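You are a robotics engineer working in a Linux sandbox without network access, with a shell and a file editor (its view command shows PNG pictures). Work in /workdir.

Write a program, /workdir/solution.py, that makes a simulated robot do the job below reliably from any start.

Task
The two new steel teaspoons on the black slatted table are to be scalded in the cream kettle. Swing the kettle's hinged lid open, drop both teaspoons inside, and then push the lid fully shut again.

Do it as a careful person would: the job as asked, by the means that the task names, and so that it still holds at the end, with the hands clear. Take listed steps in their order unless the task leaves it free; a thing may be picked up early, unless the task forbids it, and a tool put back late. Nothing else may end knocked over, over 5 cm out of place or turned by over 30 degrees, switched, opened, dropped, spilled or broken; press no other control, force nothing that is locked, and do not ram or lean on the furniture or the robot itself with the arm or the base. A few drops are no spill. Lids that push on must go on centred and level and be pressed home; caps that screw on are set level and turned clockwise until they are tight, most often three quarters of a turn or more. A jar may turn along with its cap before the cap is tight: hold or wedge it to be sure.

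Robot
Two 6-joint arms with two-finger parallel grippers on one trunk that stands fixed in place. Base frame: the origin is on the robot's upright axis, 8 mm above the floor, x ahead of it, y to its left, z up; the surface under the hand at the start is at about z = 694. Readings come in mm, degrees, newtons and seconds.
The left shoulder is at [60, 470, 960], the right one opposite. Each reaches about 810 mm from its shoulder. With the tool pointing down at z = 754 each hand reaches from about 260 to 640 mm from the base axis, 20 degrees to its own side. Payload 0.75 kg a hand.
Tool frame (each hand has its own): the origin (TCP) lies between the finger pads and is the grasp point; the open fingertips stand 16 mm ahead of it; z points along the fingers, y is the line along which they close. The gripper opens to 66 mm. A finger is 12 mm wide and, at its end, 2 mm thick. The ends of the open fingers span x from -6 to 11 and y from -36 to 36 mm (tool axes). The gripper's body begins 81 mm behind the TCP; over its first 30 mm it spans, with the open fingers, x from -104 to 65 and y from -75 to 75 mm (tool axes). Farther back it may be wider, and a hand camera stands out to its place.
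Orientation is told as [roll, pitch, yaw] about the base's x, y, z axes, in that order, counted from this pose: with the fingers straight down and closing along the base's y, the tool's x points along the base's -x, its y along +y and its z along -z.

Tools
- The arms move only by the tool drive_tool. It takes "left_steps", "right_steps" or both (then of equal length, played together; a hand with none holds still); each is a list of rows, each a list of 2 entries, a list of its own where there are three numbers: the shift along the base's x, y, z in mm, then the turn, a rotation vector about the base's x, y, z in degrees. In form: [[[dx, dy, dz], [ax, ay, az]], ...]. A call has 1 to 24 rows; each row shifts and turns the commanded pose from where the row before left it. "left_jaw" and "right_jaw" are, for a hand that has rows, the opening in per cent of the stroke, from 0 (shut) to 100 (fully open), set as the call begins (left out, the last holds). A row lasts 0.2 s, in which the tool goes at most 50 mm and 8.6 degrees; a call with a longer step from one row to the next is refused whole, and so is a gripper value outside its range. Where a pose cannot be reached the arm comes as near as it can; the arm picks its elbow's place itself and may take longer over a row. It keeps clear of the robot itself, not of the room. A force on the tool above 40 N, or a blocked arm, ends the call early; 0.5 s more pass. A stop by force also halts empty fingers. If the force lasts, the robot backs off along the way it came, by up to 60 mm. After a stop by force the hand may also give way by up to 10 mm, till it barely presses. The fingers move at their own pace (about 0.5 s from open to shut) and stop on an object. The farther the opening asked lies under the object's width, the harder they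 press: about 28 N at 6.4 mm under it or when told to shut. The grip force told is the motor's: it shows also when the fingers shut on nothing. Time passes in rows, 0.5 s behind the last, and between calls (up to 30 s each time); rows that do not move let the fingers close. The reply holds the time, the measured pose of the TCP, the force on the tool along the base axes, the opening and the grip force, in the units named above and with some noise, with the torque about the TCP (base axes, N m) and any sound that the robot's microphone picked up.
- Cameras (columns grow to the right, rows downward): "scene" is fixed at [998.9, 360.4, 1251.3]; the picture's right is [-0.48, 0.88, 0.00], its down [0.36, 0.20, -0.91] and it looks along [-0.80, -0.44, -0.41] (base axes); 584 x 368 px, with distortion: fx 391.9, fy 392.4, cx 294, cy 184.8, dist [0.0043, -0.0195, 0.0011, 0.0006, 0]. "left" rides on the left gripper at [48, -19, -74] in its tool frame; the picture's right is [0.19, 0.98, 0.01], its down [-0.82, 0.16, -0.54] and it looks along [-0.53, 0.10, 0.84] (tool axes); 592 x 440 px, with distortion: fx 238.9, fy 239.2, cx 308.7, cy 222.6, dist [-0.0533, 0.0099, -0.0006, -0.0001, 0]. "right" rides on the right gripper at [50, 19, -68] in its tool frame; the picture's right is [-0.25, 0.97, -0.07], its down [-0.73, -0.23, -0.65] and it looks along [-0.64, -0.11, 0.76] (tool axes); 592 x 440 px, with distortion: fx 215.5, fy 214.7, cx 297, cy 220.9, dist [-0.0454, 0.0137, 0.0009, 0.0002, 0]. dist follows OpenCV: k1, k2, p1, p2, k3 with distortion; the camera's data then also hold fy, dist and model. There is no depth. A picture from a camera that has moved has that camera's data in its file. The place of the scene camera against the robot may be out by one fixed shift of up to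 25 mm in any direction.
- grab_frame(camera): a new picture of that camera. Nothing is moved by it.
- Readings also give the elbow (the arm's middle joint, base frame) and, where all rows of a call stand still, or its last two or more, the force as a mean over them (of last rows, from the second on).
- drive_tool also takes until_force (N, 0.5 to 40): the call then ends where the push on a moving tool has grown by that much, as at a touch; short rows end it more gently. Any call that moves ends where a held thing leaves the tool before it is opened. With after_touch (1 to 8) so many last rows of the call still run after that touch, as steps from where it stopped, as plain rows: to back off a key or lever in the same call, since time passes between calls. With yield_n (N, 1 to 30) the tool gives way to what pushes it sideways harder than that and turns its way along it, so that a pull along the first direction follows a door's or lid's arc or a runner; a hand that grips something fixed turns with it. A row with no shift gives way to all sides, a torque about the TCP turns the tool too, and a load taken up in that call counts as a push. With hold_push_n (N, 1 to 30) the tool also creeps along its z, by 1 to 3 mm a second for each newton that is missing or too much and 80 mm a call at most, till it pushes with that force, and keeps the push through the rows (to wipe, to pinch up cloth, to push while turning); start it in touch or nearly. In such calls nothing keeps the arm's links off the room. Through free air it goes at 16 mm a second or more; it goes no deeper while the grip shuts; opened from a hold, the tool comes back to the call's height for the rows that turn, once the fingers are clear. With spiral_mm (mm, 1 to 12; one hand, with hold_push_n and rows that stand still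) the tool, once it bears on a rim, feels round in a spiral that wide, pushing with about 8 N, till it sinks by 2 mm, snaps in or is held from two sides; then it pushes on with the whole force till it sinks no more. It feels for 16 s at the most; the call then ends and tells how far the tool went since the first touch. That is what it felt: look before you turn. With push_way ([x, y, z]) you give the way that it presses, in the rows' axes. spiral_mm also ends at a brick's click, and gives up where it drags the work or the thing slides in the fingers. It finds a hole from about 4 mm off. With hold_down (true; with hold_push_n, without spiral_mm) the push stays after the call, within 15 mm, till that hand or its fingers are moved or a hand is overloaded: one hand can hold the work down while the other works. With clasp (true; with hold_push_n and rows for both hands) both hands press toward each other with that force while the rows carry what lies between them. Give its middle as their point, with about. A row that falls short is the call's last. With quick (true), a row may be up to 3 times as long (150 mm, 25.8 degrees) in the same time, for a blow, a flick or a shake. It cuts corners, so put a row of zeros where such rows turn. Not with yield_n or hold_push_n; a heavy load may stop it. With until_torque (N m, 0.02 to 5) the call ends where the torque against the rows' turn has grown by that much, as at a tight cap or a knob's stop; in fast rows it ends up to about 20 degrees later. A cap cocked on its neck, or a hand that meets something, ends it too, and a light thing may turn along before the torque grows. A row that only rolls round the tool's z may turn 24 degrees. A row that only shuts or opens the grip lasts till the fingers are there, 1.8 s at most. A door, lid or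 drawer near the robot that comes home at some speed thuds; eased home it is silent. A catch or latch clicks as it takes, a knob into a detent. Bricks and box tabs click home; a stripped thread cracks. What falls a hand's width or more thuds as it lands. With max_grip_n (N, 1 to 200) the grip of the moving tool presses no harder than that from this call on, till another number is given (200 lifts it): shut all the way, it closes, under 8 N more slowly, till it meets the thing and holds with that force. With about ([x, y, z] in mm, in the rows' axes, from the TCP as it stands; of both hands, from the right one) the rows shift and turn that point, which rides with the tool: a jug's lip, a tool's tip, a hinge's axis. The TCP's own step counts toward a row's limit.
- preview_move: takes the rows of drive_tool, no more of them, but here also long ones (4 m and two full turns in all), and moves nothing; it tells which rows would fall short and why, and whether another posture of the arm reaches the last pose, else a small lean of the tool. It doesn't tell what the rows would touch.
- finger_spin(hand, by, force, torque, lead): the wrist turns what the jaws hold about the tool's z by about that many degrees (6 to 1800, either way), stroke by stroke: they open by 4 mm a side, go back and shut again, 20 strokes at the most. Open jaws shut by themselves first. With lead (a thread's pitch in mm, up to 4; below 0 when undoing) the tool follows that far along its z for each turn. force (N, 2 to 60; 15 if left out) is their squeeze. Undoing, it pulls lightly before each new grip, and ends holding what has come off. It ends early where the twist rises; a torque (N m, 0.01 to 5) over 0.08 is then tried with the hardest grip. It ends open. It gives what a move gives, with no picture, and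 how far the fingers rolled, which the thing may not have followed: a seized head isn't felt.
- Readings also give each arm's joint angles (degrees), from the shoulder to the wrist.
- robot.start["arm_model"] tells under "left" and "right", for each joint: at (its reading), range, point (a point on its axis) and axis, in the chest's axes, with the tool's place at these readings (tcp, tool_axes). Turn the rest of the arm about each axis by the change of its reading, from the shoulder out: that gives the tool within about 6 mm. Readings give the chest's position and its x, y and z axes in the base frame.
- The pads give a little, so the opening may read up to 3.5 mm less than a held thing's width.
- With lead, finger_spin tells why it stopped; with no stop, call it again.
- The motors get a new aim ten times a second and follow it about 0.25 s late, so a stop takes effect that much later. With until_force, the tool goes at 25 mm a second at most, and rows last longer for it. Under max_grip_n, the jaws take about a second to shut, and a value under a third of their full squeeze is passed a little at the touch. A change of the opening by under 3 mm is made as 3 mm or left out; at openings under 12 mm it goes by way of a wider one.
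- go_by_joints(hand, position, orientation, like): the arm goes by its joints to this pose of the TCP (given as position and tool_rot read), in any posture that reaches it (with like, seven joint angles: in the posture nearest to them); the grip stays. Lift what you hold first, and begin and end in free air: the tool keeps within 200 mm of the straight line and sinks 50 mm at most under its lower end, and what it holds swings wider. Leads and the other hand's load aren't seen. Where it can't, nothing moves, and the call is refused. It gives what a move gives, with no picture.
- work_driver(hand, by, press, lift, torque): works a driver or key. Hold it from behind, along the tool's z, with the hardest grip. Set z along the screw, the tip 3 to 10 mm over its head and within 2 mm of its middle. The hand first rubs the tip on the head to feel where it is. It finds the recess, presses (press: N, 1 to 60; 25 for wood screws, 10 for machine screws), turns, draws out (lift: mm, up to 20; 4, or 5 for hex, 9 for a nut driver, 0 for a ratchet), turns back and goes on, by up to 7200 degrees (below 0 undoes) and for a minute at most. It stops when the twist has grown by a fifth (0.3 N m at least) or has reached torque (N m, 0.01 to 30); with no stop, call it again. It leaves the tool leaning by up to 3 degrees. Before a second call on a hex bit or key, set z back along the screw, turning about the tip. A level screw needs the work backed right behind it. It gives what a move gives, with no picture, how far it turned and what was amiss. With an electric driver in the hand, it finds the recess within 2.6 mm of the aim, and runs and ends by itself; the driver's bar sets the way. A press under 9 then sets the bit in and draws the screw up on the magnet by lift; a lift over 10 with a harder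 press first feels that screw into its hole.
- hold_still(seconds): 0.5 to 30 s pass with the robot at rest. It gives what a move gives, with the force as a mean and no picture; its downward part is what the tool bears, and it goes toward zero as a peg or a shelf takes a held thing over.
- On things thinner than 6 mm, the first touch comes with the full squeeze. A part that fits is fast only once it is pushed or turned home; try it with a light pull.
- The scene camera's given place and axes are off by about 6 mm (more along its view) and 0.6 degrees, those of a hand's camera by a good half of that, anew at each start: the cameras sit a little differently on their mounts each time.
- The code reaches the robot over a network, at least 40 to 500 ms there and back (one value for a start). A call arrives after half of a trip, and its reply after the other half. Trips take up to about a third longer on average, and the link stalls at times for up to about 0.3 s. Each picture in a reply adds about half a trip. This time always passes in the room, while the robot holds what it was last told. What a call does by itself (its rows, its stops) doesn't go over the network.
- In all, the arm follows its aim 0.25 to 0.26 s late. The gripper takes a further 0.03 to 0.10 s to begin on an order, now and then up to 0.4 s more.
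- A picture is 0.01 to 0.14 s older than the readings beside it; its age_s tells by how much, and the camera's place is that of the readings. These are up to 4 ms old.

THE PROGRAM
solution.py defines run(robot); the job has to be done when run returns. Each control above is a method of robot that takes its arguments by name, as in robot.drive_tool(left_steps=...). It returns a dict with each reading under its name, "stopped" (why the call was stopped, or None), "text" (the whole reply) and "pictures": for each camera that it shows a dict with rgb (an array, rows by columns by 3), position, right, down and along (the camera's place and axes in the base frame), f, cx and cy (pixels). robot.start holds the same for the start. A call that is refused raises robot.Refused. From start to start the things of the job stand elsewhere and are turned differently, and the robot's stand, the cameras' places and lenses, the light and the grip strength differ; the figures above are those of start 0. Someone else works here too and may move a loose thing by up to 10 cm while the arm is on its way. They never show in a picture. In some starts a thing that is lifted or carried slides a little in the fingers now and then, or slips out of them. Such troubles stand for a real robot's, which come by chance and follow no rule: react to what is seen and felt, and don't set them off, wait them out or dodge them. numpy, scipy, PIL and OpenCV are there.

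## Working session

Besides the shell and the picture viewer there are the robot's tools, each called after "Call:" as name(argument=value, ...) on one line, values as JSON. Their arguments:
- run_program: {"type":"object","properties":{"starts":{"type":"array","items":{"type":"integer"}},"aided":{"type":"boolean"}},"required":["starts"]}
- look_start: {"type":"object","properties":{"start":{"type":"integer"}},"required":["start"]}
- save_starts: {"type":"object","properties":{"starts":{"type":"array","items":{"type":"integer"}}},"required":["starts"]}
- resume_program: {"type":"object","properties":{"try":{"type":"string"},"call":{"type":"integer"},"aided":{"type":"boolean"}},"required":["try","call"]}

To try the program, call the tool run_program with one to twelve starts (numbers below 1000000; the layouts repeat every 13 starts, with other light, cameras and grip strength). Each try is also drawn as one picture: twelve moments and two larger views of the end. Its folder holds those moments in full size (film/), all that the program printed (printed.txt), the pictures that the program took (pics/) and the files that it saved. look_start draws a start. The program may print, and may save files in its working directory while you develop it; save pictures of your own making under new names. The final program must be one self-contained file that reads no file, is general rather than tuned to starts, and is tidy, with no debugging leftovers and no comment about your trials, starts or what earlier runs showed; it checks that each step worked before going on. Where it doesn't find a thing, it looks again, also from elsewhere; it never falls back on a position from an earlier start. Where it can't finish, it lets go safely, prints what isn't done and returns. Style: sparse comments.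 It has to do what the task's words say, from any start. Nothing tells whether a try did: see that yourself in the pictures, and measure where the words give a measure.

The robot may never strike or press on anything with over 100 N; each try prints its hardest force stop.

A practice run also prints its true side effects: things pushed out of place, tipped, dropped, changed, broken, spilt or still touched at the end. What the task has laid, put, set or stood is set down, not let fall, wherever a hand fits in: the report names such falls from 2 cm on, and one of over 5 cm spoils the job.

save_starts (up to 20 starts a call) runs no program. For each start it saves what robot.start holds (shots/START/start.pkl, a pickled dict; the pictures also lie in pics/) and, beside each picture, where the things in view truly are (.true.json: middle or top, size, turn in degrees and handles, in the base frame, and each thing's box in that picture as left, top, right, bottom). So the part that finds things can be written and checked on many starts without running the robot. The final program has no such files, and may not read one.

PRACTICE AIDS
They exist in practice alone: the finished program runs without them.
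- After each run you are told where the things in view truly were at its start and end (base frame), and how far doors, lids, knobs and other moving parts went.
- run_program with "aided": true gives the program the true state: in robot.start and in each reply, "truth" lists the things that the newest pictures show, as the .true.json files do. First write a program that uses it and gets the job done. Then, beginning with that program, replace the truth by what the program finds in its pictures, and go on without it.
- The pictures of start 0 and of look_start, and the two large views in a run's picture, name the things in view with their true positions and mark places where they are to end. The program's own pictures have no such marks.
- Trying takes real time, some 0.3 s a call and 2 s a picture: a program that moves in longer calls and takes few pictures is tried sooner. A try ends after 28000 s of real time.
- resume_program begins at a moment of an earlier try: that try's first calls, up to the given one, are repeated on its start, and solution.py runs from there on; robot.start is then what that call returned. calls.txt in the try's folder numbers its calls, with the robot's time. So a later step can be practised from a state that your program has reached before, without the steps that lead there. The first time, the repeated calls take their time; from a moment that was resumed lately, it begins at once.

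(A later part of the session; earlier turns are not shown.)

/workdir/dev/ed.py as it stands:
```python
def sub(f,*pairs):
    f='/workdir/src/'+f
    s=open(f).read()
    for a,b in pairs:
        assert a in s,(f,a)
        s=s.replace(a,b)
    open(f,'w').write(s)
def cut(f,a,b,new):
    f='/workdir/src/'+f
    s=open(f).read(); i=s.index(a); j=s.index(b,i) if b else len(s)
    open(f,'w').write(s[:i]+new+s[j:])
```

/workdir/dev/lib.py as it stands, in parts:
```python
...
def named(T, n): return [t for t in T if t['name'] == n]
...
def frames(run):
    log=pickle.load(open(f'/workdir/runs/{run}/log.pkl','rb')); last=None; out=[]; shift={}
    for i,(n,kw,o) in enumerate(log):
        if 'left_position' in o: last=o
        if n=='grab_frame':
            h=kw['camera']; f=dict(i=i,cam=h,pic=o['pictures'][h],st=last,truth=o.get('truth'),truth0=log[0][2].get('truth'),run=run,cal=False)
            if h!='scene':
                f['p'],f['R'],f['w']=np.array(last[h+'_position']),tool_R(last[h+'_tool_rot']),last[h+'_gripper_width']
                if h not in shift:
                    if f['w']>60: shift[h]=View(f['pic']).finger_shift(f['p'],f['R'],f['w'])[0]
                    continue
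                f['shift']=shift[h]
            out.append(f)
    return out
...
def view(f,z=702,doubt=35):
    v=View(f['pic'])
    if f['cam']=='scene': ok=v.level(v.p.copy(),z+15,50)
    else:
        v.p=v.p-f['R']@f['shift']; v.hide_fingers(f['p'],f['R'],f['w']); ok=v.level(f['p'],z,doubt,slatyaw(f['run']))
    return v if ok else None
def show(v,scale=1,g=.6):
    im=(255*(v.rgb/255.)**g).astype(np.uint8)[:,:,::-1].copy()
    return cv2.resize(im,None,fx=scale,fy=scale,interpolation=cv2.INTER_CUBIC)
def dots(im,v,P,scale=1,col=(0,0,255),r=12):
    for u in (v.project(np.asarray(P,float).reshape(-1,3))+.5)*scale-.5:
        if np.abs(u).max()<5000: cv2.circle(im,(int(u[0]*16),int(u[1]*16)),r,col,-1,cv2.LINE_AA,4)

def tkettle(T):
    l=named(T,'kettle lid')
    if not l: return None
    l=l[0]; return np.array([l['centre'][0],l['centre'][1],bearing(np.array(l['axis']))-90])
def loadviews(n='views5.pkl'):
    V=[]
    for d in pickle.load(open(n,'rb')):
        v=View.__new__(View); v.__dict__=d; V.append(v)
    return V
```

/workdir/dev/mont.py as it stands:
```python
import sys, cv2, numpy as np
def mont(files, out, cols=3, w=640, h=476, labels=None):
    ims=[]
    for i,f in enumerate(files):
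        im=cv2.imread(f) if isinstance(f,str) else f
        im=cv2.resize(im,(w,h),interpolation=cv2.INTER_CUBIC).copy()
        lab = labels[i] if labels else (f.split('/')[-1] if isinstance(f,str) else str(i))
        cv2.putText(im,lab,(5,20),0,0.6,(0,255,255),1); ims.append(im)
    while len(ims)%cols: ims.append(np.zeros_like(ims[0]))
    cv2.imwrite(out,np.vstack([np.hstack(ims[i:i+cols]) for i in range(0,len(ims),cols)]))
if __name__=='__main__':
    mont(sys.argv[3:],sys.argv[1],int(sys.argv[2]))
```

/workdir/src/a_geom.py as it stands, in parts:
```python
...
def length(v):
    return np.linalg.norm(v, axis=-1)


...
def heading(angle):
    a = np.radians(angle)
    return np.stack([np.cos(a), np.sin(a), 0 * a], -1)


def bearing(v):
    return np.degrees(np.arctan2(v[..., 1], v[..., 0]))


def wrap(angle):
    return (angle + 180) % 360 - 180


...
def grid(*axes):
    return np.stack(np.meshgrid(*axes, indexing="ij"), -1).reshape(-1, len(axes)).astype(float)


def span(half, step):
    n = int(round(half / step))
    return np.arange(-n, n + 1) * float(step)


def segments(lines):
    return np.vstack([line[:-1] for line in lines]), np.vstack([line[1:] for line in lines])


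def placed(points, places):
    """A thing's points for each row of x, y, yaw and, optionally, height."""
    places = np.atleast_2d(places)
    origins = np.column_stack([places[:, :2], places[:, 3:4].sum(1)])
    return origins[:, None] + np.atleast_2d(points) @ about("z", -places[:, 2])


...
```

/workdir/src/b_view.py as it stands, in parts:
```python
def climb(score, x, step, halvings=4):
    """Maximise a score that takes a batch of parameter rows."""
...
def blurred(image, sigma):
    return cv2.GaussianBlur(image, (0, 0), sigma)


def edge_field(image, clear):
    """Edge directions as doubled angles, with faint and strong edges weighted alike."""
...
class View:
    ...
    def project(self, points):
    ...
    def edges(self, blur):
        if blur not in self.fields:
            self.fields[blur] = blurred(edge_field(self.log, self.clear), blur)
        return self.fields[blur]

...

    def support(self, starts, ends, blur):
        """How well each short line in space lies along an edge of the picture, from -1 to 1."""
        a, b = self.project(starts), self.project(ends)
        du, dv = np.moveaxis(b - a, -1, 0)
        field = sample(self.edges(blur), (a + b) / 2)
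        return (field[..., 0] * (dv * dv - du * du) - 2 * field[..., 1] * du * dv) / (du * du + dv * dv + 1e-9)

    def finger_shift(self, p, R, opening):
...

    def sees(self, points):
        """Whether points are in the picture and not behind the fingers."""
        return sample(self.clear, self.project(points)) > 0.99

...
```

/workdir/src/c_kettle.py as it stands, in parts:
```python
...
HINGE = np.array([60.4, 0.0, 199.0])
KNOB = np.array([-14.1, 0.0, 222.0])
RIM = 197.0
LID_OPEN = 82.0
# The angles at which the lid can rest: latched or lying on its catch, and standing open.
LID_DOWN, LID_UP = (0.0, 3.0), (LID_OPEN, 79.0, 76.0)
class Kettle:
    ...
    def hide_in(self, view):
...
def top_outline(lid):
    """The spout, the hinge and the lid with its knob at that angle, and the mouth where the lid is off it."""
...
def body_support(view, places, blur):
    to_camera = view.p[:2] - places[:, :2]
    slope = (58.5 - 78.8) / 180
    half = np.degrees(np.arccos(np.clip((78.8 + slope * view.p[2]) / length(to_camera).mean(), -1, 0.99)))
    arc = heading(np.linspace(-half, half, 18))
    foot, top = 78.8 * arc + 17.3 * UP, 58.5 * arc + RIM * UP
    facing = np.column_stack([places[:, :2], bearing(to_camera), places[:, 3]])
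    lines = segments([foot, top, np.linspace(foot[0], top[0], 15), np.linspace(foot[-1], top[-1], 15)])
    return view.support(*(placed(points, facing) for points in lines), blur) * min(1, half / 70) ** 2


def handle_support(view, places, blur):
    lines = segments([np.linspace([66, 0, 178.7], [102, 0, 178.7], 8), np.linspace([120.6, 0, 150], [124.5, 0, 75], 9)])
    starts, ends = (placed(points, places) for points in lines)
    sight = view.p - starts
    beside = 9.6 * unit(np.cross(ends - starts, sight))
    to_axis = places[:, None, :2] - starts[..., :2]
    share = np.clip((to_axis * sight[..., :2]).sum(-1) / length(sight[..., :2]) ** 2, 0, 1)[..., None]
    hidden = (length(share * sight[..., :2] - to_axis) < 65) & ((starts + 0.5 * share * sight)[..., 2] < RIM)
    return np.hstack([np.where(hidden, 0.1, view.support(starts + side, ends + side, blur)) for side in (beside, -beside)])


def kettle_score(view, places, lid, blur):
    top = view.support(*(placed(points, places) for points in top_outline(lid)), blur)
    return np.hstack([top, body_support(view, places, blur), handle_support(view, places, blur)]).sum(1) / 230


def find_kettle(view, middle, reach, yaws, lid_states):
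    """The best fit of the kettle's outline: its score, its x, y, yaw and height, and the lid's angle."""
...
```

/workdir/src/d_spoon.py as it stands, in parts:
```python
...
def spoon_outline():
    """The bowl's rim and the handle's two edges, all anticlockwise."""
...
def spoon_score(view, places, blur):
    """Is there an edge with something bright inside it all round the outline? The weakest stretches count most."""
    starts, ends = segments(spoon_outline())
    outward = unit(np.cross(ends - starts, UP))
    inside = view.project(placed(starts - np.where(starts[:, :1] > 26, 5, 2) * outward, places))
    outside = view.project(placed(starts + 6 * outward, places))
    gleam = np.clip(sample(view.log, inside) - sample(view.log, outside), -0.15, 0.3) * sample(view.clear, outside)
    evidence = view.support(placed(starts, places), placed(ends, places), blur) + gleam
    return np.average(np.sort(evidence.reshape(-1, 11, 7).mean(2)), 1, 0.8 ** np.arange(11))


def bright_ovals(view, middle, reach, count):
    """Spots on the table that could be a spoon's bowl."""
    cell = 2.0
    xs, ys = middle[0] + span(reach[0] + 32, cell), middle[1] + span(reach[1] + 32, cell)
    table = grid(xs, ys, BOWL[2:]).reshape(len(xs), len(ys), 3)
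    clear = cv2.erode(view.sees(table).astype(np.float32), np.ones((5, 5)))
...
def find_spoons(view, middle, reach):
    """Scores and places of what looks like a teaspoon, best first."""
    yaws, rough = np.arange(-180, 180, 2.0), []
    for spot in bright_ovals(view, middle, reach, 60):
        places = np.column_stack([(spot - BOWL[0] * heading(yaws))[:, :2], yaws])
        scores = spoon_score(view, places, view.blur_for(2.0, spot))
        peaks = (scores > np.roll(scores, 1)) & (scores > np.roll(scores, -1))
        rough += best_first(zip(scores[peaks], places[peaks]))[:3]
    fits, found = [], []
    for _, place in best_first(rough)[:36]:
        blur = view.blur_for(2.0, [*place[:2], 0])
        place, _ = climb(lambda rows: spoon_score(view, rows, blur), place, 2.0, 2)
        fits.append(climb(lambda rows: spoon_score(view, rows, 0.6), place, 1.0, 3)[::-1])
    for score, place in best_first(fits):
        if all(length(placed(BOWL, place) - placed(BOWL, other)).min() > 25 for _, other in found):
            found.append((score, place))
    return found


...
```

```bash
cd /workdir && cut -c1-150 runs/013_start0/trace.txt | head -14; echo; cut -c1-150 runs/013_start2/trace.txt | head -28; echo; grep -v "settle" runs/013_start11/trace.txt | cut -c1-150 | head -70
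```

```text
[6]     kettle scene (0.29 [465.  -99.  123.    1.5] 0.00) err [ 6.9 16.5] -0.2 true lid -0.0
[8]     kettle right (0.25 [ 460.2 -117.2  122.5    1.2] 82.00) err [ 2.2 -1.7] -0.7 true lid -0.0
[9]     kettle scene (0.23 [465.  -99.2 123.2   1.2] 82.00) err [ 6.9 16.3] 0.0 true lid -0.0
[10]     spoons scene ((0.67 [454.7 117.    1. ]) (0.30 [ 435.6  117.2 -180. ]) (0.29 [330.1 261.4  39.5]) (0.29 [ 476.6 -403.3  158.5])) [([457.0, 12
[13]     spoons left ((0.74 [454.4 121.8   0. ]) (0.45 [324.3 267.5  35. ]) (0.35 [ 652.8 -213.1  174.8]) (0.34 [ 644.  -157.5  177.2])) [([457.0, 121
[15]     spoons left ((0.55 [329.5 271.1  35.2]) (0.48 [457.5 123.5   2.5]) (0.35 [ 388.4  466.7 -163.5]) (0.34 [ 394.9  412.2 -164.2])) [([457.0, 121
[15]    survey  ([457.5 123.5   2.5] [329.5 271.1  35.2])
[15] > open_lid 
[16]     kettle scene (0.30 [ 460.5 -117.   122.8    0.5] 0.00) err [ 2.4 -1.5] -0.5 true lid -0.0
[16] > reach_for  left  52.00 55.00
[20]     kettle scene (0.30 [ 460.  -117.2  122.5    0. ] 0.00) err [ 1.9 -1.7] -0.7 true lid -0.0
[21]     kettle left (0.13 [ 461.  -104.5  124.5   -2.8] 79.00) err [ 2.9 11. ] 1.3 true lid -0.0
[25]    settle left off [-0.5 -0.7 -0.1] F [ 1.9 -0.5 -7. ] w 52.0
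[26]     kettle scene (0.28 [ 459.8 -117.5  122.2   -0.2] 0.00) err [ 1.7 -2. ] -1.0 true lid -0.0

[6]     kettle scene (0.34 [ 531.8 -285.    74.8    2. ] 0.00) err [30.5  2.3] -0.1 true lid -0.0
[9]     kettle right (0.27 [ 501.  -290.8   74.8   -0.5] 0.00) err [-0.2 -3.5] -0.1 true lid -0.0
[10]     kettle scene (0.35 [ 531.2 -285.5   75.     2. ] 0.00) err [30.   1.8] 0.2 true lid -0.0
[11]     spoons scene ((0.37 [ 283.2 -102.7  -83.5]) (0.35 [290.  -36.9  74.2]) (0.32 [283.9 -88.5  71.8]) (0.29 [414.3 161.  -49.2])) [([417.0, -25.0
[15]     spoons left ((0.69 [412.9 161.9 -50.5]) (0.35 [ 575.5 -133.7    1. ]) (0.34 [ 619.6 -191.1  164. ]) (0.33 [ 621.4 -136.2  164.8])) [([417.0, 
[17]     spoons left ((0.53 [418.9 161.4 -46. ]) (0.36 [616.2 -40.   -0.5]) (0.33 [ 479.7  357.4 -178.5]) (0.33 [ 476.2  303.4 -174. ])) [([417.0, -25
[20]     spoons right ((0.64 [415.6 -31.5  49. ]) (0.56 [409.1 153.9 -45.8]) (0.31 [ 462.6  278.5 -179.8]) (0.31 [ 444.4   62.2 -174.5])) [([417.0, -2
[20]    survey  ([409.1 153.9 -45.8] [415.6 -31.5  49. ] [ 462.6  278.5 -179.8])
[20] > open_lid 
[21]     kettle scene (0.35 [ 502.2 -290.    75.     0.5] 0.00) err [ 1.  -2.7] 0.2 true lid -0.0
[21] > slide_kettle  K[ 472.1 -238.1  100.     0. ]
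[21] > reach_for  right  52.00 55.00
[24]     kettle scene (0.31 [ 502.8 -289.5   74.8    0.5] 0.00) err [ 1.5 -2.2] -0.1 true lid -0.0
[25]     kettle right (0.10 [ 503.8 -292.8   77.2    2. ] 82.00) err [ 2.5 -5.5] 2.4 true lid -0.0
[29]    settle right off [ 0.6 -0.3 -0.7] F [-3.1 -3.1 -9.5] w 51.8
[30]     kettle scene (0.29 [ 502.2 -291.    75.8    0. ] 0.00) err [ 1.  -3.7] 0.9 true lid -0.0
[31]     kettle right (0.09 [ 503.2 -292.2   76.     3.5] 79.00) err [ 2. -5.] 1.2 true lid -0.0
[36]    settle right off [-1.   0.2 -3.2] F [19.6 11.1 -1. ] w 51.8
[37]    pinch  20.5
[42]     kettle scene (0.36 [ 471.3 -240.1  104.2    0.5] 0.00) err [ 1.4 -3.7] 3.8 true lid -0.0
[43]     kettle right (0.11 [ 472.3 -238.6  102.2    1.2] 82.00) err [ 2.4 -2.2] 1.8 true lid -0.0
[45] > reach_for  left  52.00 55.00
[48]     kettle scene (0.34 [ 472.8 -239.9  104.5    1. ] 0.00) err [ 2.9 -3.5] 4.1 true lid -0.0
[49]     kettle left (0.28 [ 460.1 -245.9  100.2   -2.5] 79.00) err [-9.8 -9.5] -0.2 true lid -0.0
[49] > stand_back 
[51] > open_lid 
[52]     kettle scene (0.34 [ 472.8 -239.9  104.5    1. ] 0.00) err [ 2.9 -3.5] 4.1 true lid -0.0
[52] > reach_for  left  52.00 55.00

[6]     kettle scene (0.31 [ 415.8 -241.5 -177.2   -3. ] 0.00) err [-4.5  3.9] -0.7 true lid -0.0
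[8]     kettle right (0.34 [ 421.8 -245.5 -174.5   -3. ] 3.00) err [ 1.5 -0.1] 2.1 true lid -0.0
[9]     kettle scene (0.30 [ 416.5 -239.5 -177.5   -2. ] 3.00) err [-3.8  5.9] -0.9 true lid -0.0
[10]     spoons scene ((0.63 [507.5  14.3 -98.2]) (0.48 [392.4   2.1 164. ]) (0.36 [ 237.9 -280.     9.5]) (0.36 [ 577.9 -315.4   19.8])) [([388.0, 4.
[13]     spoons left ((0.43 [506.6  23.5 -94.8]) (0.38 [619.2 244.6   5.8]) (0.34 [669.8 -82.  170.2]) (0.32 [ 667.8 -136.2  169.8])) [([388.0, 4.0], 
[15]     spoons left ((0.41 [ 473.3  282.8 -173.2]) (0.36 [ 560.8  284.8 -175.2]) (0.35 [ 469.8  395.5 -169.2]) (0.35 [ 469.1  336.5 -173. ])) [([388.
[18]     spoons right ((0.72 [509.9  25.5 -95.8]) (0.34 [ 562.8  -57.6 -173.8]) (0.34 [ 472.3 -113.5 -173.5]) (0.33 [ 472.3  108.7 -169.5])) [([388.0,
[21]     spoons left ((0.71 [505.9  21.8 -95.8]) (0.48 [386.6   7.6 158.8]) (0.35 [ 695.8 -250.4  174. ]) (0.32 [576.7 -88.   13.2])) [([388.0, 4.0], 
[21]    survey  ([505.9  21.8 -95.8] [386.6   7.6 158.8] [ 473.3  282.8 -173.2] [619.2 244.6   5.8])
[21] > open_lid 
[22]     kettle scene (0.19 [ 439.2 -205.5 -191.5   -4. ] 76.00) err [19.  39.9] -14.9 true lid -0.0
[24]     spoons left ((0.43 [510.4  26.1 -98.5]) (0.40 [391.2   9.  157.5]) (0.29 [ 577.9    7.  -175.8]) (0.26 [641.8   9.7  -0.2])) [([388.0, 4.0], 
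[24] > pick  left [180.  10. -20. -10.] [510.4  26.1 -98.5]
[35] > deliver  left
[36]     kettle scene (0.18 [ 422.  -242.8 -176.8    0. ] 0.00) err [1.7 2.6] -0.2 true lid -0.0
[36] > lay_down  left left
[43] > open_lid 
[44]     kettle scene (0.23 [ 421.2 -247.  -174.5   -1.2] 0.00) err [ 1.  -1.6] 2.1 true lid -0.0
[44] > slide_kettle  K[ 403.2 -211.3 -174.5    0. ]
[45] > reach_for  right  52.00 55.00
[49]     kettle scene (0.32 [ 485.  -252.5 -178.5    1. ] 0.00) err [ 1.7 -0.7] -2.5 true lid -0.0
[50]     kettle right (0.05 [ 472.  -252.  -173.5    0.2] 82.00) err [-11.3  -0.2] 2.5 true lid -0.0
[50] > stand_back 
[53] > open_lid 
[54]     kettle scene (0.34 [ 484.  -254.2 -177.2   -0.5] 0.00) err [ 0.7 -2.5] -1.3 true lid -0.0
[54] > slide_kettle  K[ 473.9 -237.  -202.2    0. ]
[54] > reach_for  right  52.00 55.00
[57]     kettle scene (0.33 [ 481.2 -262.8 -176.5   -4. ] 82.00) err [ -2. -11.] -0.5 true lid -0.0
[58]     kettle right (0.11 [ 484.8 -251.5 -174.8   -3.2] 0.00) err [1.5 0.3] 1.2 true lid -0.0
[58] > stand_back 
[65]     spoons left ((0.48 [ 432.7  144.2 -126.5]) (0.42 [391.2   7.7 161.8]) (0.39 [382.9 -23.8  13.5]) (0.32 [455.6 180.1  59.8])) [([388.0, 4.0], 
[67]     spoons left ((0.55 [389.8   9.5 161.8]) (0.50 [ 430.9  140.7 -126. ]) (0.39 [384.2 -22.2  13.8]) (0.28 [417.    9.3 178.8])) [([388.0, 4.0], 
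[67] > pick  left [0. 0. 0. 0.] [ 430.9  140.7 -126. ]
[74] > deliver  left
[75]     kettle scene (0.28 [ 484.5 -251.8 -176.8    0.2] 0.00) err [1.2 0. ] -0.8 true lid -0.0
[75] > lay_down  left left
[82] > open_lid 
[83]     kettle scene (0.34 [ 484.  -254.2 -177.2   -0.5] 0.00) err [ 0.7 -2.5] -1.3 true lid -0.0
[83] > slide_kettle  K[ 473.9 -237.  -202.2    0. ]
[85] > reach_for  right  52.00 55.00
[88]     kettle scene (0.33 [ 483.  -257.5 -177.    -2. ] 76.00) err [-0.3 -5.7] -1.0 true lid -0.0
[89]     kettle right (0.10 [ 485.8 -250.8 -174.5    0.8] 76.00) err [2.5 1. ] 1.5 true lid -0.0
[89] > stand_back 
[96]     spoons left ((0.69 [392.8 165.9 -86.2]) (0.49 [389.8   8.3 160.5]) (0.37 [379.1 -21.8  14.5]) (0.33 [ 423.3   13.5 -178. ])) [([388.0, 4.0], 
[96] > pick  left [0. 0. 0. 0.] [392.8 165.9 -86.2]
[102] > deliver  left
[103]     kettle scene (0.34 [ 484.  -254.2 -177.2   -0.5] 0.00) err [ 0.7 -2.5] -1.3 true lid -0.0
[103] > lay_down  left left
[110] > open_lid 
[111]     kettle scene (0.34 [ 484.  -254.2 -177.2   -0.5] 0.00) err [ 0.7 -2.5] -1.3 true lid -0.0
[111] > slide_kettle  K[ 473.9 -237.  -202.2    0. ]
[113] > reach_for  right  52.00 55.00
[116]     kettle scene (0.33 [ 483.8 -254.2 -177.    -1. ] 76.00) err [ 0.5 -2.5] -1.0 true lid -0.0
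[117]     kettle right (0.10 [ 484.8 -251.2 -174.8   -3.5] 0.00) err [1.5 0.5] 1.2 true lid -0.0
[117] > stand_back 
[124]     spoons left ((0.65 [388.3 158.5 -88. ]) (0.51 [390.3   8.5 161.2]) (0.35 [378.9 -22.   14.2]) (0.28 [ 477.3  179.7 -169.2])) [([388.0, 4.0],
[124] > pick  left [0. 0. 0. 0.] [388.3 158.5 -88. ]
[130] > deliver  left
[131]     kettle scene (0.33 [ 483.8 -255.2 -177.2   -1. ] 0.00) err [ 0.5 -3.5] -1.3 true lid -0.0
[131] > lay_down  left left
[137] > open_lid 
[138]     kettle scene (0.34 [ 483.8 -255.2 -177.2   -1. ] 0.00) err [ 0.5 -3.5] -1.3 true lid -0.0
[138] > slide_kettle  K[ 473.7 -238.  -202.2    0. ]
[140] > reach_for  right  52.00 55.00
[143]     kettle scene (0.32 [ 483.2 -256.  -176.    -1.8] 76.00) err [-0.  -4.2] -0.0 true lid -0.0
[144]     kettle right (0.11 [ 485.2 -250.8 -174.     0. ] 79.00) err [2. 1.] 2.0 true lid -0.0
[144] > stand_back 
[151]     spoons left ((0.67 [388.3 161.5 -89. ]) (0.50 [389.2   8.4 161. ]) (0.34 [380.8 -22.5  14.2]) (0.30 [ 423.8   13.6 -178. ])) [([388.0, 4.0],
[151] > pick  left [0. 0. 0. 0.] [388.3 161.5 -89. ]
[157] > deliver  left
```

```bash
cd /workdir/dev && cat >> lib.py <<'E'

def kept(run):
    """Views as the program used them."""
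    log=pickle.load(open(f'/workdir/runs/{run}/log.pkl','rb')); out=[]
    for kind,i,p,R,clear,a in pickle.load(open(f'/workdir/runs/{run}/views.pkl','rb')):
        if log[i][0]!='grab_frame': continue
        cam=log[i][1]['camera']; v=View(log[i][2]['pictures'][cam]); v.p,v.R=p,R
        v.clear=np.unpackbits(clear)[:v.log.size].reshape(v.log.shape).astype(np.float32)
        v.kind,v.i,v.cam,v.args,v.truth,v.name=kind,i,cam,a,log[i][2].get('truth') or [],f"{run.replace('_start','/')}.{i}"
        v.st=next(o for n,kw,o in log[i::-1] if 'left_position' in o)
        t=named(v.truth,'kettle lid'); v.k=None
        if t:
            yaw=bearing(np.array(t[0]['axis']))-90; c=np.array(t[0]['pivot'])-HINGE[0]*heading(yaw); v.k=np.array([c[0],c[1],yaw,0]); v.lid=t[0]['now']
        out.append(v)
    return out
def cropat(v,P,mark=None,f=1.15):
    im=show(v,2)
    if mark is not None: dots(im,v,mark,2)
    u=np.clip(v.project(P),0,v.log.shape[::-1])*2; m=(u.min(0)+u.max(0))/2; w=int(max(np.ptp(u,axis=0).max()*f,100)); return cv2.getRectSubPix(im,(min(w,1200),)*2,tuple(m))
E
cat > t22.py <<'E'
from lib import *
ims=[];L=[]
for run,ids in (('013_start11',(6,22,36,57,58,50)),('013_start0',(8,20,21)),('013_start2',(25,49)),('012_start3',(20,31,54,67,108,109,134))):
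    for v in kept(run):
        if v.i in ids: ims.append(cropat(v,placed(grid([-90,130],[-80,80],[0,300]),v.k)[0],f=1)); L.append(v.name)
mont(ims,'m1.png',6,320,320,L)
E
python t22.py
```

```text
(no output)
```

View /workdir/dev/m1.png

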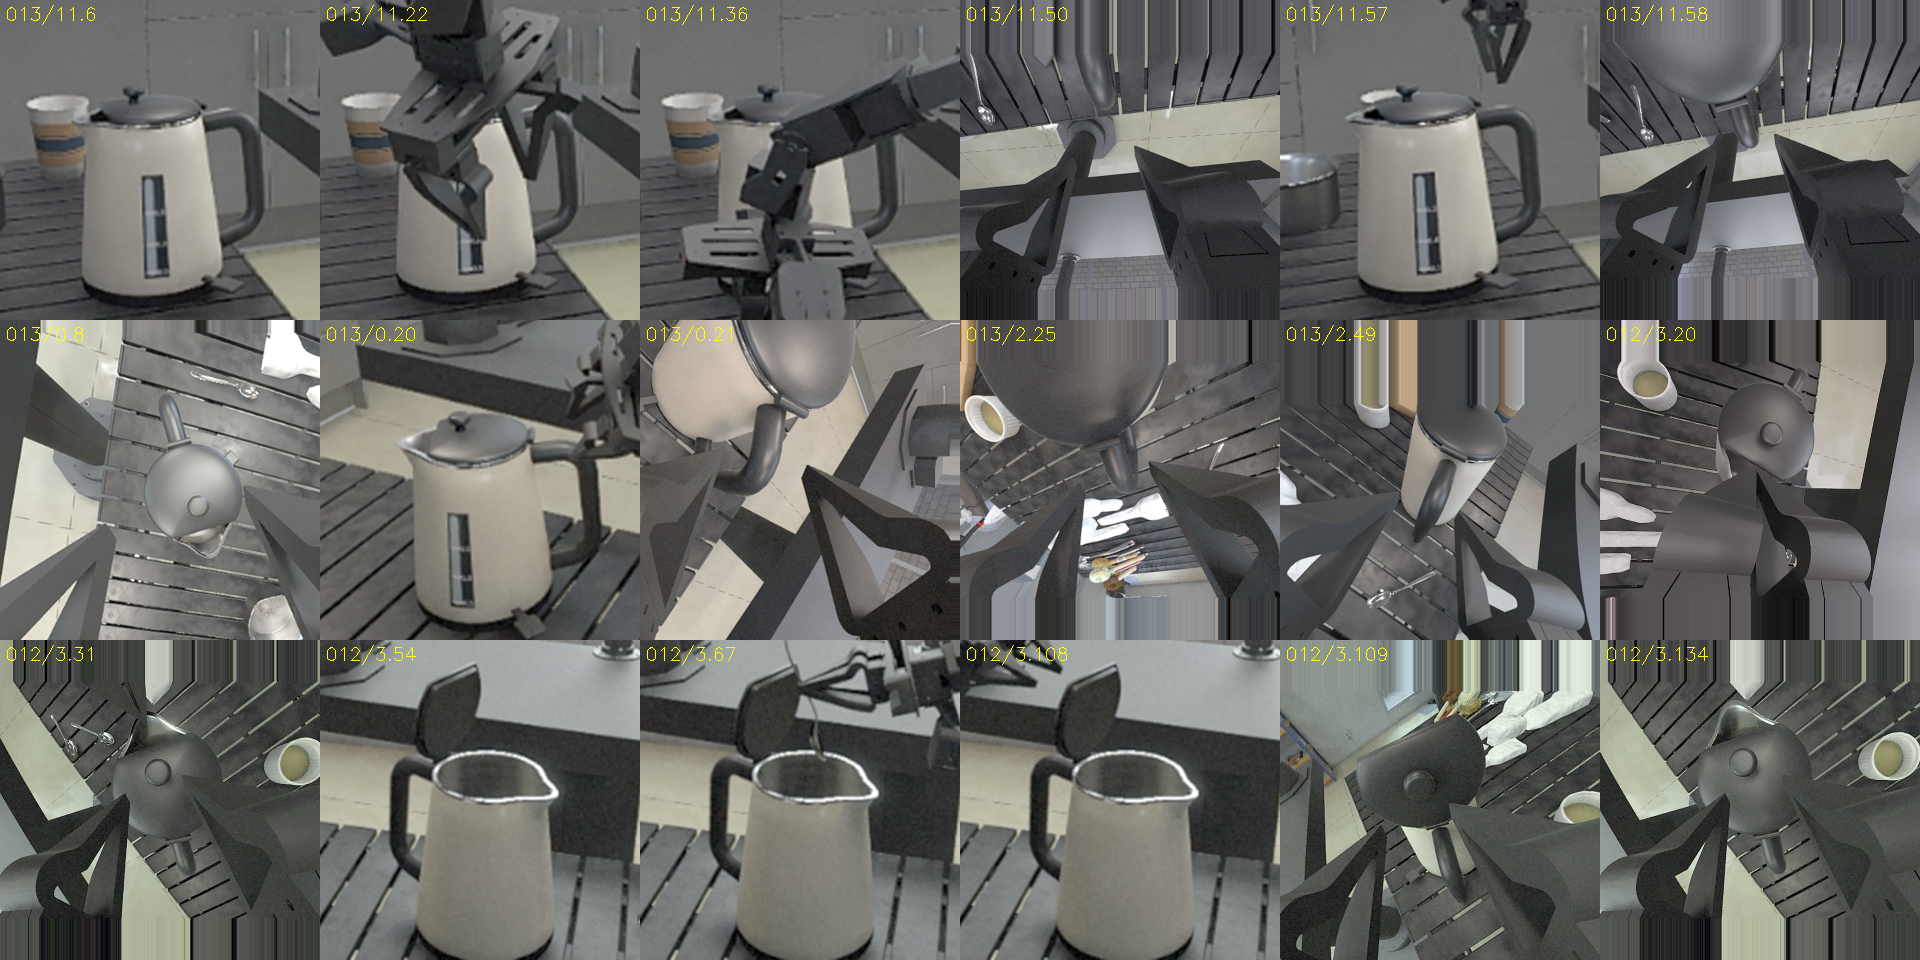

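```bash
cd /workdir/dev && python - <<'E'
from ed import *
sub('b_view.py',('blurred(edge_field(self.log, self.clear), blur)','blurred(np.dstack([edge_field(self.log, self.clear), self.clear]), blur)'),
('''    def support(self, starts, ends, blur):
        """How well each short line in space lies along an edge of the picture, from -1 to 1."""''','''    def support(self, starts, ends, blur, chance=0.0):
        """How much better than chance each short line in space lies along an edge of the picture; 0 where it is hidden."""'''),
('''        return (field[..., 0] * (dv * dv - du * du) - 2 * field[..., 1] * du * dv) / (du * du + dv * dv + 1e-9)
''','''        along = (field[..., 0] * (dv * dv - du * du) - 2 * field[..., 1] * du * dv) / (du * du + dv * dv + 1e-9)
        return along - chance * field[..., 2]
'''),
('''    def sees(''','''    def hide_balls(self, middles, radii, nearer_than):
        depths = (middles - self.p) @ self.R[:, 2]
        for uv, radius, depth in zip(self.project(middles), radii, depths):
            if radius < depth < (nearer_than - self.p) @ self.R[:, 2]:
                cv2.circle(self.clear, (int(uv[0]), int(uv[1])), int(self.K[0, 0] * radius / depth) + 2, 0, -1)
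        self.fields.clear()

    def sees('''))
sub('c_kettle.py',('for points in lines), blur) * min','for points in lines), blur, CHANCE) * min'),
('np.where(hidden, 0.1, view.support(starts + side, ends + side, blur))','~hidden * view.support(starts + side, ends + side, blur, CHANCE)'),
('for points in top_outline(lid)), blur)','for points in top_outline(lid)), blur, CHANCE)'),
('RIM = 197.0\n','RIM = 197.0\nCHANCE = 0.12\n'))
E
cat > t23.py <<'E'
from lib import *
V=[v for v in loadviews() if v.k is not None and v.name.split('.')[1] in('15','17')]
for v in V: v.lid=0; v.k=np.r_[v.k,0]
for r in ('012_start3','013_start0','013_start2','013_start11'): V+=[v for v in kept(r) if v.kind=='kettle' and v.k is not None and (v.i<10 or v.lid>5)]
for r in ('008_start7','009_start0','009_start9'):
  for f in frames(r):
    t=named(f['truth'],'kettle lid')
    if t and t[0]['now']>70 and f['cam']=='scene':
        v=view(f); v.k=np.r_[tkettle(f['truth']),0]; v.lid=t[0]['now']; v.name=f"{r}.{f['i']}"; v.cam=f['cam']; V.append(v)
for v in V:
    a=[find_kettle(v,v.k,[32,32],v.k[2]+span(6,6),[[l]]) for l in (0,82)]; k=a[int(v.lid>40)][1]
    parts=[]
    for l in (0,82):
        s=v.support(*(placed(p,k) for p in top_outline(l)),1.0)[0]; parts+=[s[-86:-37].mean(),s[-37:-13].mean(),s[-13:].mean()]
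    print(v.name,v.cam,v.lid,'%.2f %.2f  margin %.2f'%(a[0][0],a[1][0],a[1][0]-a[0][0]),np.array(parts)); v.fields.clear()
E
python t23.py
```

```text
1.15 scene 0 0.20 0.12  margin -0.08 [ 0.32  0.21  0.32  0.03 -0.   -0.02]
1.17 right 0 0.25 0.16  margin -0.08 [ 0.28  0.29  0.48  0.05 -0.    0.  ]
2.15 scene 0 0.22 0.11  margin -0.11 [ 0.37  0.31  0.2  -0.02  0.03 -0.12]
2.17 right 0 0.23 0.17  margin -0.05 [ 0.33  0.23  0.33  0.01  0.   -0.02]
3.15 scene 0 0.27 0.16  margin -0.10 [ 0.39  0.27  0.23  0.01 -0.   -0.  ]
3.17 right 0 0.17 0.11  margin -0.06 [ 0.23  0.24  0.18 -0.    0.11  0.01]
4.15 scene 0 0.21 0.12  margin -0.10 [ 0.35  0.33  0.03 -0.04  0.    0.03]
4.17 right 0 0.23 0.14  margin -0.09 [ 0.28  0.26  0.33  0.07  0.06 -0.01]
5.15 scene 0 0.20 0.13  margin -0.07 [ 0.15  0.18  0.56  0.02 -0.   -0.01]
5.17 right 0 0.19 0.14  margin -0.05 [ 0.3   0.34  0.18  0.08 -0.01 -0.08]
6.15 scene 0 0.18 0.10  margin -0.08 [ 0.32  0.16  0.16 -0.01  0.09 -0.1 ]
6.17 right 0 0.30 0.15  margin -0.15 [ 0.27  0.32  0.57 -0.06 -0.12 -0.05]
7.15 scene 0 0.22 0.14  margin -0.08 [ 0.15  0.18  0.57 -0.04  0.02  0.19]
7.17 right 0 0.27 0.22  margin -0.04 [ 0.39  0.37  0.18  0.01  0.   -0.14]
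8.15 scene 0 0.17 0.10  margin -0.07 [0.18 0.12 0.37 0.03 0.   0.  ]
8.17 right 0 0.24 0.14  margin -0.10 [ 0.3   0.24  0.17  0.04 -0.02 -0.02]
9.15 scene 0 0.13 0.07  margin -0.06 [ 0.22  0.23  0.06 -0.03 -0.06  0.2 ]
9.17 right 0 0.25 0.14  margin -0.11 [ 0.28  0.32  0.46 -0.   -0.04 -0.14]
10.15 scene 0 0.20 0.13  margin -0.07 [ 0.31  0.24  0.13  0.03  0.02 -0.02]
10.17 right 0 0.20 0.15  margin -0.06 [0.32 0.24 0.23 0.04 0.15 0.06]
11.15 scene 0 0.19 0.15  margin -0.05 [ 0.18  0.15  0.17 -0.01 -0.01  0.09]
11.17 right 0 0.23 0.19  margin -0.04 [0.31 0.29 0.15 0.02 0.02 0.05]
12.15 scene 0 0.26 0.16  margin -0.09 [ 0.36  0.26  0.02 -0.01  0.09 -0.  ]
12.17 right 0 0.20 0.17  margin -0.03 [0.29 0.36 0.27 0.1  0.04 0.1 ]
012/3.6 scene -0.0 0.27 0.17  margin -0.10 [ 0.39  0.27  0.23 -0.    0.    0.  ]
012/3.9 right -0.0 0.19 0.14  margin -0.05 [0.3  0.32 0.27 0.08 0.05 0.03]
012/3.54 scene 82.0 0.24 0.30  margin 0.06 [ 0.3   0.13 -0.09  0.24  0.04  0.14]
012/3.64 scene 82.0 0.24 0.30  margin 0.06 [ 0.29  0.13 -0.1   0.24  0.05  0.13]
012/3.67 scene 82.0 0.22 0.29  margin 0.08 [ 0.27 -0.02 -0.11  0.24  0.04  0.08]
012/3.88 scene 82.0 0.24 0.30  margin 0.06 [ 0.29  0.13 -0.07  0.25  0.03  0.11]
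012/3.91 scene 82.0 0.23 0.29  margin 0.06 [ 0.26  0.05 -0.1   0.24  0.04  0.08]
012/3.105 scene 82.0 0.24 0.31  margin 0.07 [ 0.29  0.13 -0.11  0.26  0.04  0.12]
012/3.108 scene 82.0 0.23 0.30  margin 0.06 [ 0.27  0.13 -0.11  0.24  0.04  0.12]
012/3.109 right 82.0 0.05 0.09  margin 0.04 [ 0.02 -0.    0.03  0.27  0.07  0.3 ]
012/3.112 scene 82.0 0.24 0.30  margin 0.06 [ 0.28  0.13 -0.08  0.23  0.02  0.1 ]
012/3.113 right 82.0 0.04 0.09  margin 0.05 [ 0.05 -0.08  0.15  0.17  0.21  0.31]
013/0.6 scene -0.0 0.17 0.08  margin -0.09 [ 0.24  0.2   0.08 -0.08 -0.   -0.12]
013/0.8 right -0.0 0.16 0.14  margin -0.02 [ 0.23  0.37  0.29  0.01 -0.01 -0.02]
013/0.9 scene -0.0 0.17 0.08  margin -0.08 [ 0.23  0.2   0.09 -0.08  0.03 -0.08]
013/2.6 scene -0.0 0.22 0.11  margin -0.11 [ 0.36  0.31  0.21 -0.02  0.03 -0.12]
013/2.9 right -0.0 0.17 0.14  margin -0.03 [0.26 0.23 0.33 0.08 0.03 0.07]
013/11.6 scene -0.0 0.19 0.15  margin -0.05 [ 0.18  0.14  0.17 -0.01 -0.    0.09]
013/11.8 right -0.0 0.21 0.14  margin -0.07 [ 0.31  0.36  0.15  0.06 -0.13  0.04]
013/11.9 scene -0.0 0.18 0.13  margin -0.05 [ 0.15  0.16  0.17 -0.   -0.    0.07]
008_start7.52 scene 79.4 0.10 0.23  margin 0.13 [ 0.11  0.01 -0.11  0.4   0.03  0.07]
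008_start7.56 scene 81.9 0.10 0.23  margin 0.13 [ 0.12  0.01 -0.12  0.42  0.01  0.21]
009_start0.50 scene 82.0 0.17 0.24  margin 0.07 [ 0.24  0.09 -0.05  0.28  0.12  0.29]
009_start0.52 scene 76.1 0.16 0.18  margin 0.02 [ 0.22  0.09 -0.04  0.22 -0.06  0.1 ]
009_start0.55 scene 76.0 0.16 0.18  margin 0.02 [ 0.23  0.09 -0.05  0.23 -0.07  0.11]
009_start0.58 scene 71.5 0.16 0.20  margin 0.04 [ 0.24  0.11 -0.06  0.26 -0.02  0.17]
009_start9.44 scene 82.0 0.03 0.03  margin 0.00 [ 0.06 -0.05  0.16  0.13 -0.04  0.18]
009_start9.50 scene 77.7 0.10 0.11  margin 0.02 [0.13 0.19 0.07 0.22 0.14 0.05]
009_start9.53 scene 81.8 0.11 0.11  margin 0.01 [0.11 0.13 0.19 0.23 0.09 0.27]
009_start9.57 scene 76.4 0.11 0.08  margin -0.03 [ 0.13  0.18  0.15  0.14 -0.05 -0.  ]
009_start9.60 scene 79.4 0.11 0.14  margin 0.03 [ 0.1   0.19  0.13  0.26  0.08 -0.  ]
009_start9.67 scene 74.3 0.11 0.09  margin -0.02 [ 0.11  0.17  0.15  0.14 -0.11 -0.02]
```

```bash
cd /workdir/dev && cat > t22.py <<'E'
from lib import *
ims=[];L=[]
for a in sys.argv[2:]:
    run,ids=a.split(':'); ids=list(map(int,ids.split(',')))
    for v in kept(run):
        if v.i in ids and v.name not in L:
            im=show(v); im[cv2.Canny((v.clear*255).astype(np.uint8),50,100)>0]=(0,0,255); ims.append(im); L.append(v.name)
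mont(ims,'m1.png',int(sys.argv[1]),592,440,L)
E
python t22.py 3 013_start11:13,15,18,21,24,65 013_start2:15,17,20
```

```text
(no output)
```

View /workdir/dev/m1.png

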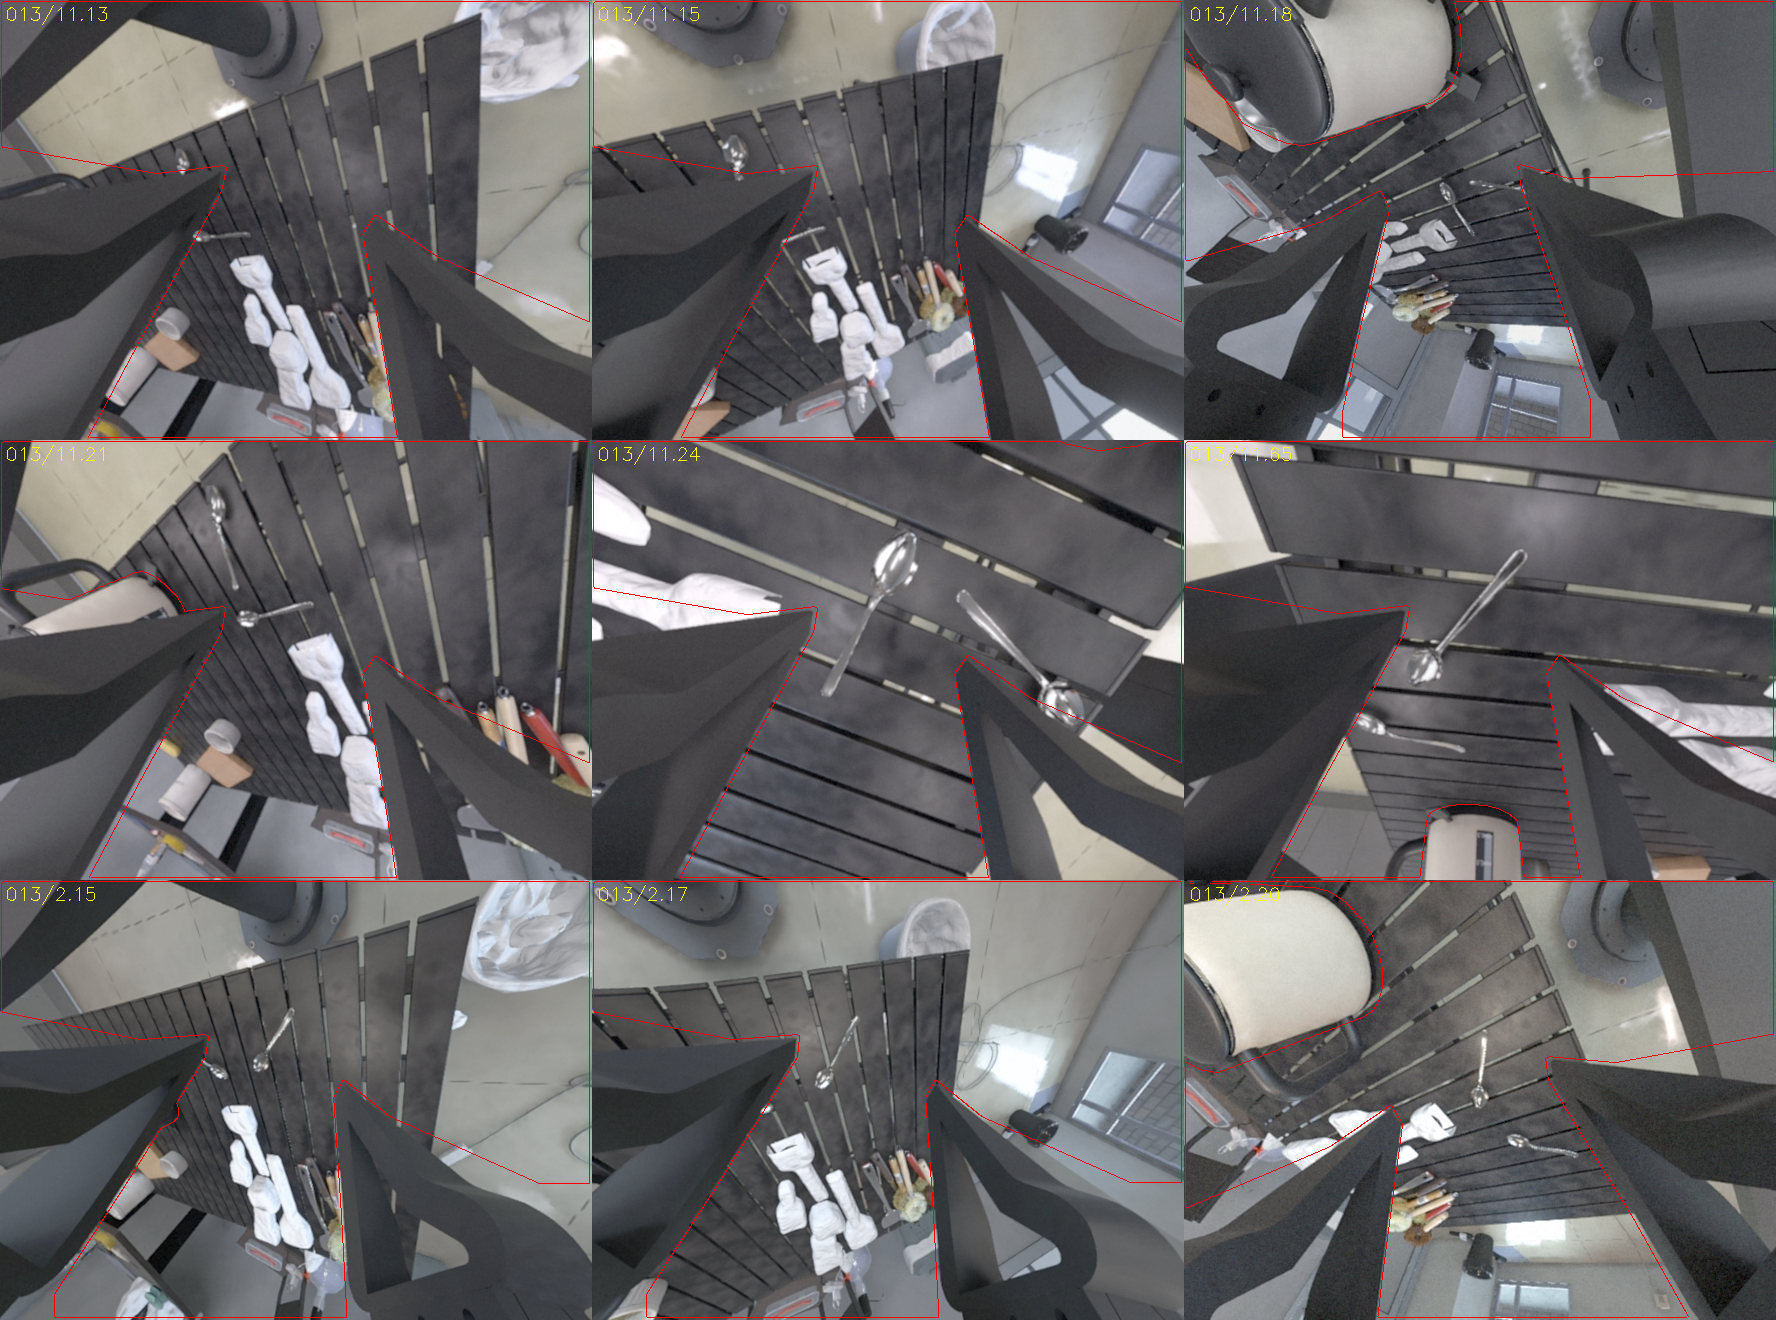

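```bash
cd /workdir/dev && python - <<'E'
from ed import *
sub('d_spoon.py',('''    return np.average(np.sort(evidence.reshape(-1, 11, 7).mean(2)), 1, 0.8 ** np.arange(11))
''','''    return np.average(np.sort(evidence.reshape(-1, 11, 7).mean(2)), 1, 0.8 ** np.arange(11))


def runs_on(view, place):
    """How clearly the handle's edges go on beyond its end, as those of a gap between slats do."""
    lines = segments([np.linspace([-76, y, 2], [-130, y, 0], 12) for y in (-3.5, 3.5)])
    return max(view.support(*(placed(points, place + grid([0], [0], span(2, 0.5))) for points in lines), 1.0).mean(1).max(), 0)
'''),
('''        fits.append(climb(lambda rows: spoon_score(view, rows, 0.6), place, 1.0, 3)[::-1])
''','''        (*place, rise), score = climb(lambda rows: spoon_score(view, rows, 0.6) - (rows[:, 3] / 25) ** 2, np.r_[place, 0], 1.0, 3)
        fits.append((score - 0.35 * runs_on(view, place), np.array(place)))
'''))
E
cat > t17.py <<'E'
from lib import *
import time
V=[v for v in loadviews() if v.name.split('.')[1] not in ('19','21')]; rows=[]; miss=[]
for r in ('012_start3','013_start0','013_start2','013_start11'): V+=[v for v in kept(r) if v.kind=='spoons']
t0=time.time()
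for v in V:
    if v.k is not None and not hasattr(v,'kind'): Kettle(*v.k).hide_in(v)
    T=np.array([[*t['centre'][:2],t['yaw']] for t in named(v.truth,'teaspoon')]).reshape(-1,3); got=set()
    for r,(s,c) in enumerate(find_spoons(v,[420,30],[200,450])):
        if c[0]>630: continue
        ok=[i for i,t in enumerate(T) if length(t[:2]-c[:2])<45 and abs(wrap(t[2]-c[2]))<12]
        if got&set(ok): continue
        got|=set(ok)
        rows.append((v.name,v.cam,r,bool(ok),False,c,s,v.sees(placed(np.vstack(spoon_outline()),c)).mean(),length(v.p-[*c[:2],0])))
        if (ok and s<.48 and rows[-1][7]>.98 and v.cam!='scene') or (not ok and s>.33):
            P=placed(np.vstack(spoon_outline()),c)[0]; rows[-1]+=(cropat(v,P,P[::2],1.3),)
    for i,t in enumerate(T):
        if i not in got and v.sees(placed(np.vstack(spoon_outline()),t)).all(): miss.append((v.name,v.cam))
    v.fields.clear()
print(time.time()-t0); print(miss)
for lo,hi in ((0,300),(300,560),(560,2000)):
    print(lo,hi,np.sort([r[6] for r in rows if r[3] and r[7]>.98 and lo<r[8]<hi])[:14],np.sort([r[6] for r in rows if not r[3] and lo<r[8]<hi])[::-1][:10])
S=sorted([r for r in rows if len(r)>9],key=lambda r:(not r[3],r[6] if r[3] else -r[6]))[:28]
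mont([r[9] for r in S],'m1.png',7,240,240,['%s %d %.2f'%(r[0],r[3],r[6]) for r in S])
E
python t17.py
```

```text
89.71613669395447
[('1.15', 'scene'), ('2.15', 'scene'), ('8.15', 'scene'), ('013/0.10', 'scene'), ('013/2.11', 'scene')]
0 300 [0.39 0.43 0.44 0.45 0.45 0.47 0.48 0.48 0.48 0.49 0.49 0.49 0.49 0.49] [0.39 0.37 0.32 0.31 0.3  0.3  0.3  0.3  0.29 0.29]
300 560 [0.28 0.34 0.4  0.42 0.43 0.44 0.44 0.45 0.45 0.45 0.47 0.48 0.48 0.49] [0.37 0.36 0.35 0.35 0.35 0.35 0.35 0.34 0.34 0.34]
560 2000 [0.25 0.26 0.27 0.3  0.31 0.32 0.32 0.33 0.34 0.34 0.35 0.35 0.36 0.38] [0.42 0.41 0.41 0.37 0.35 0.35 0.34 0.34 0.34 0.34]
```

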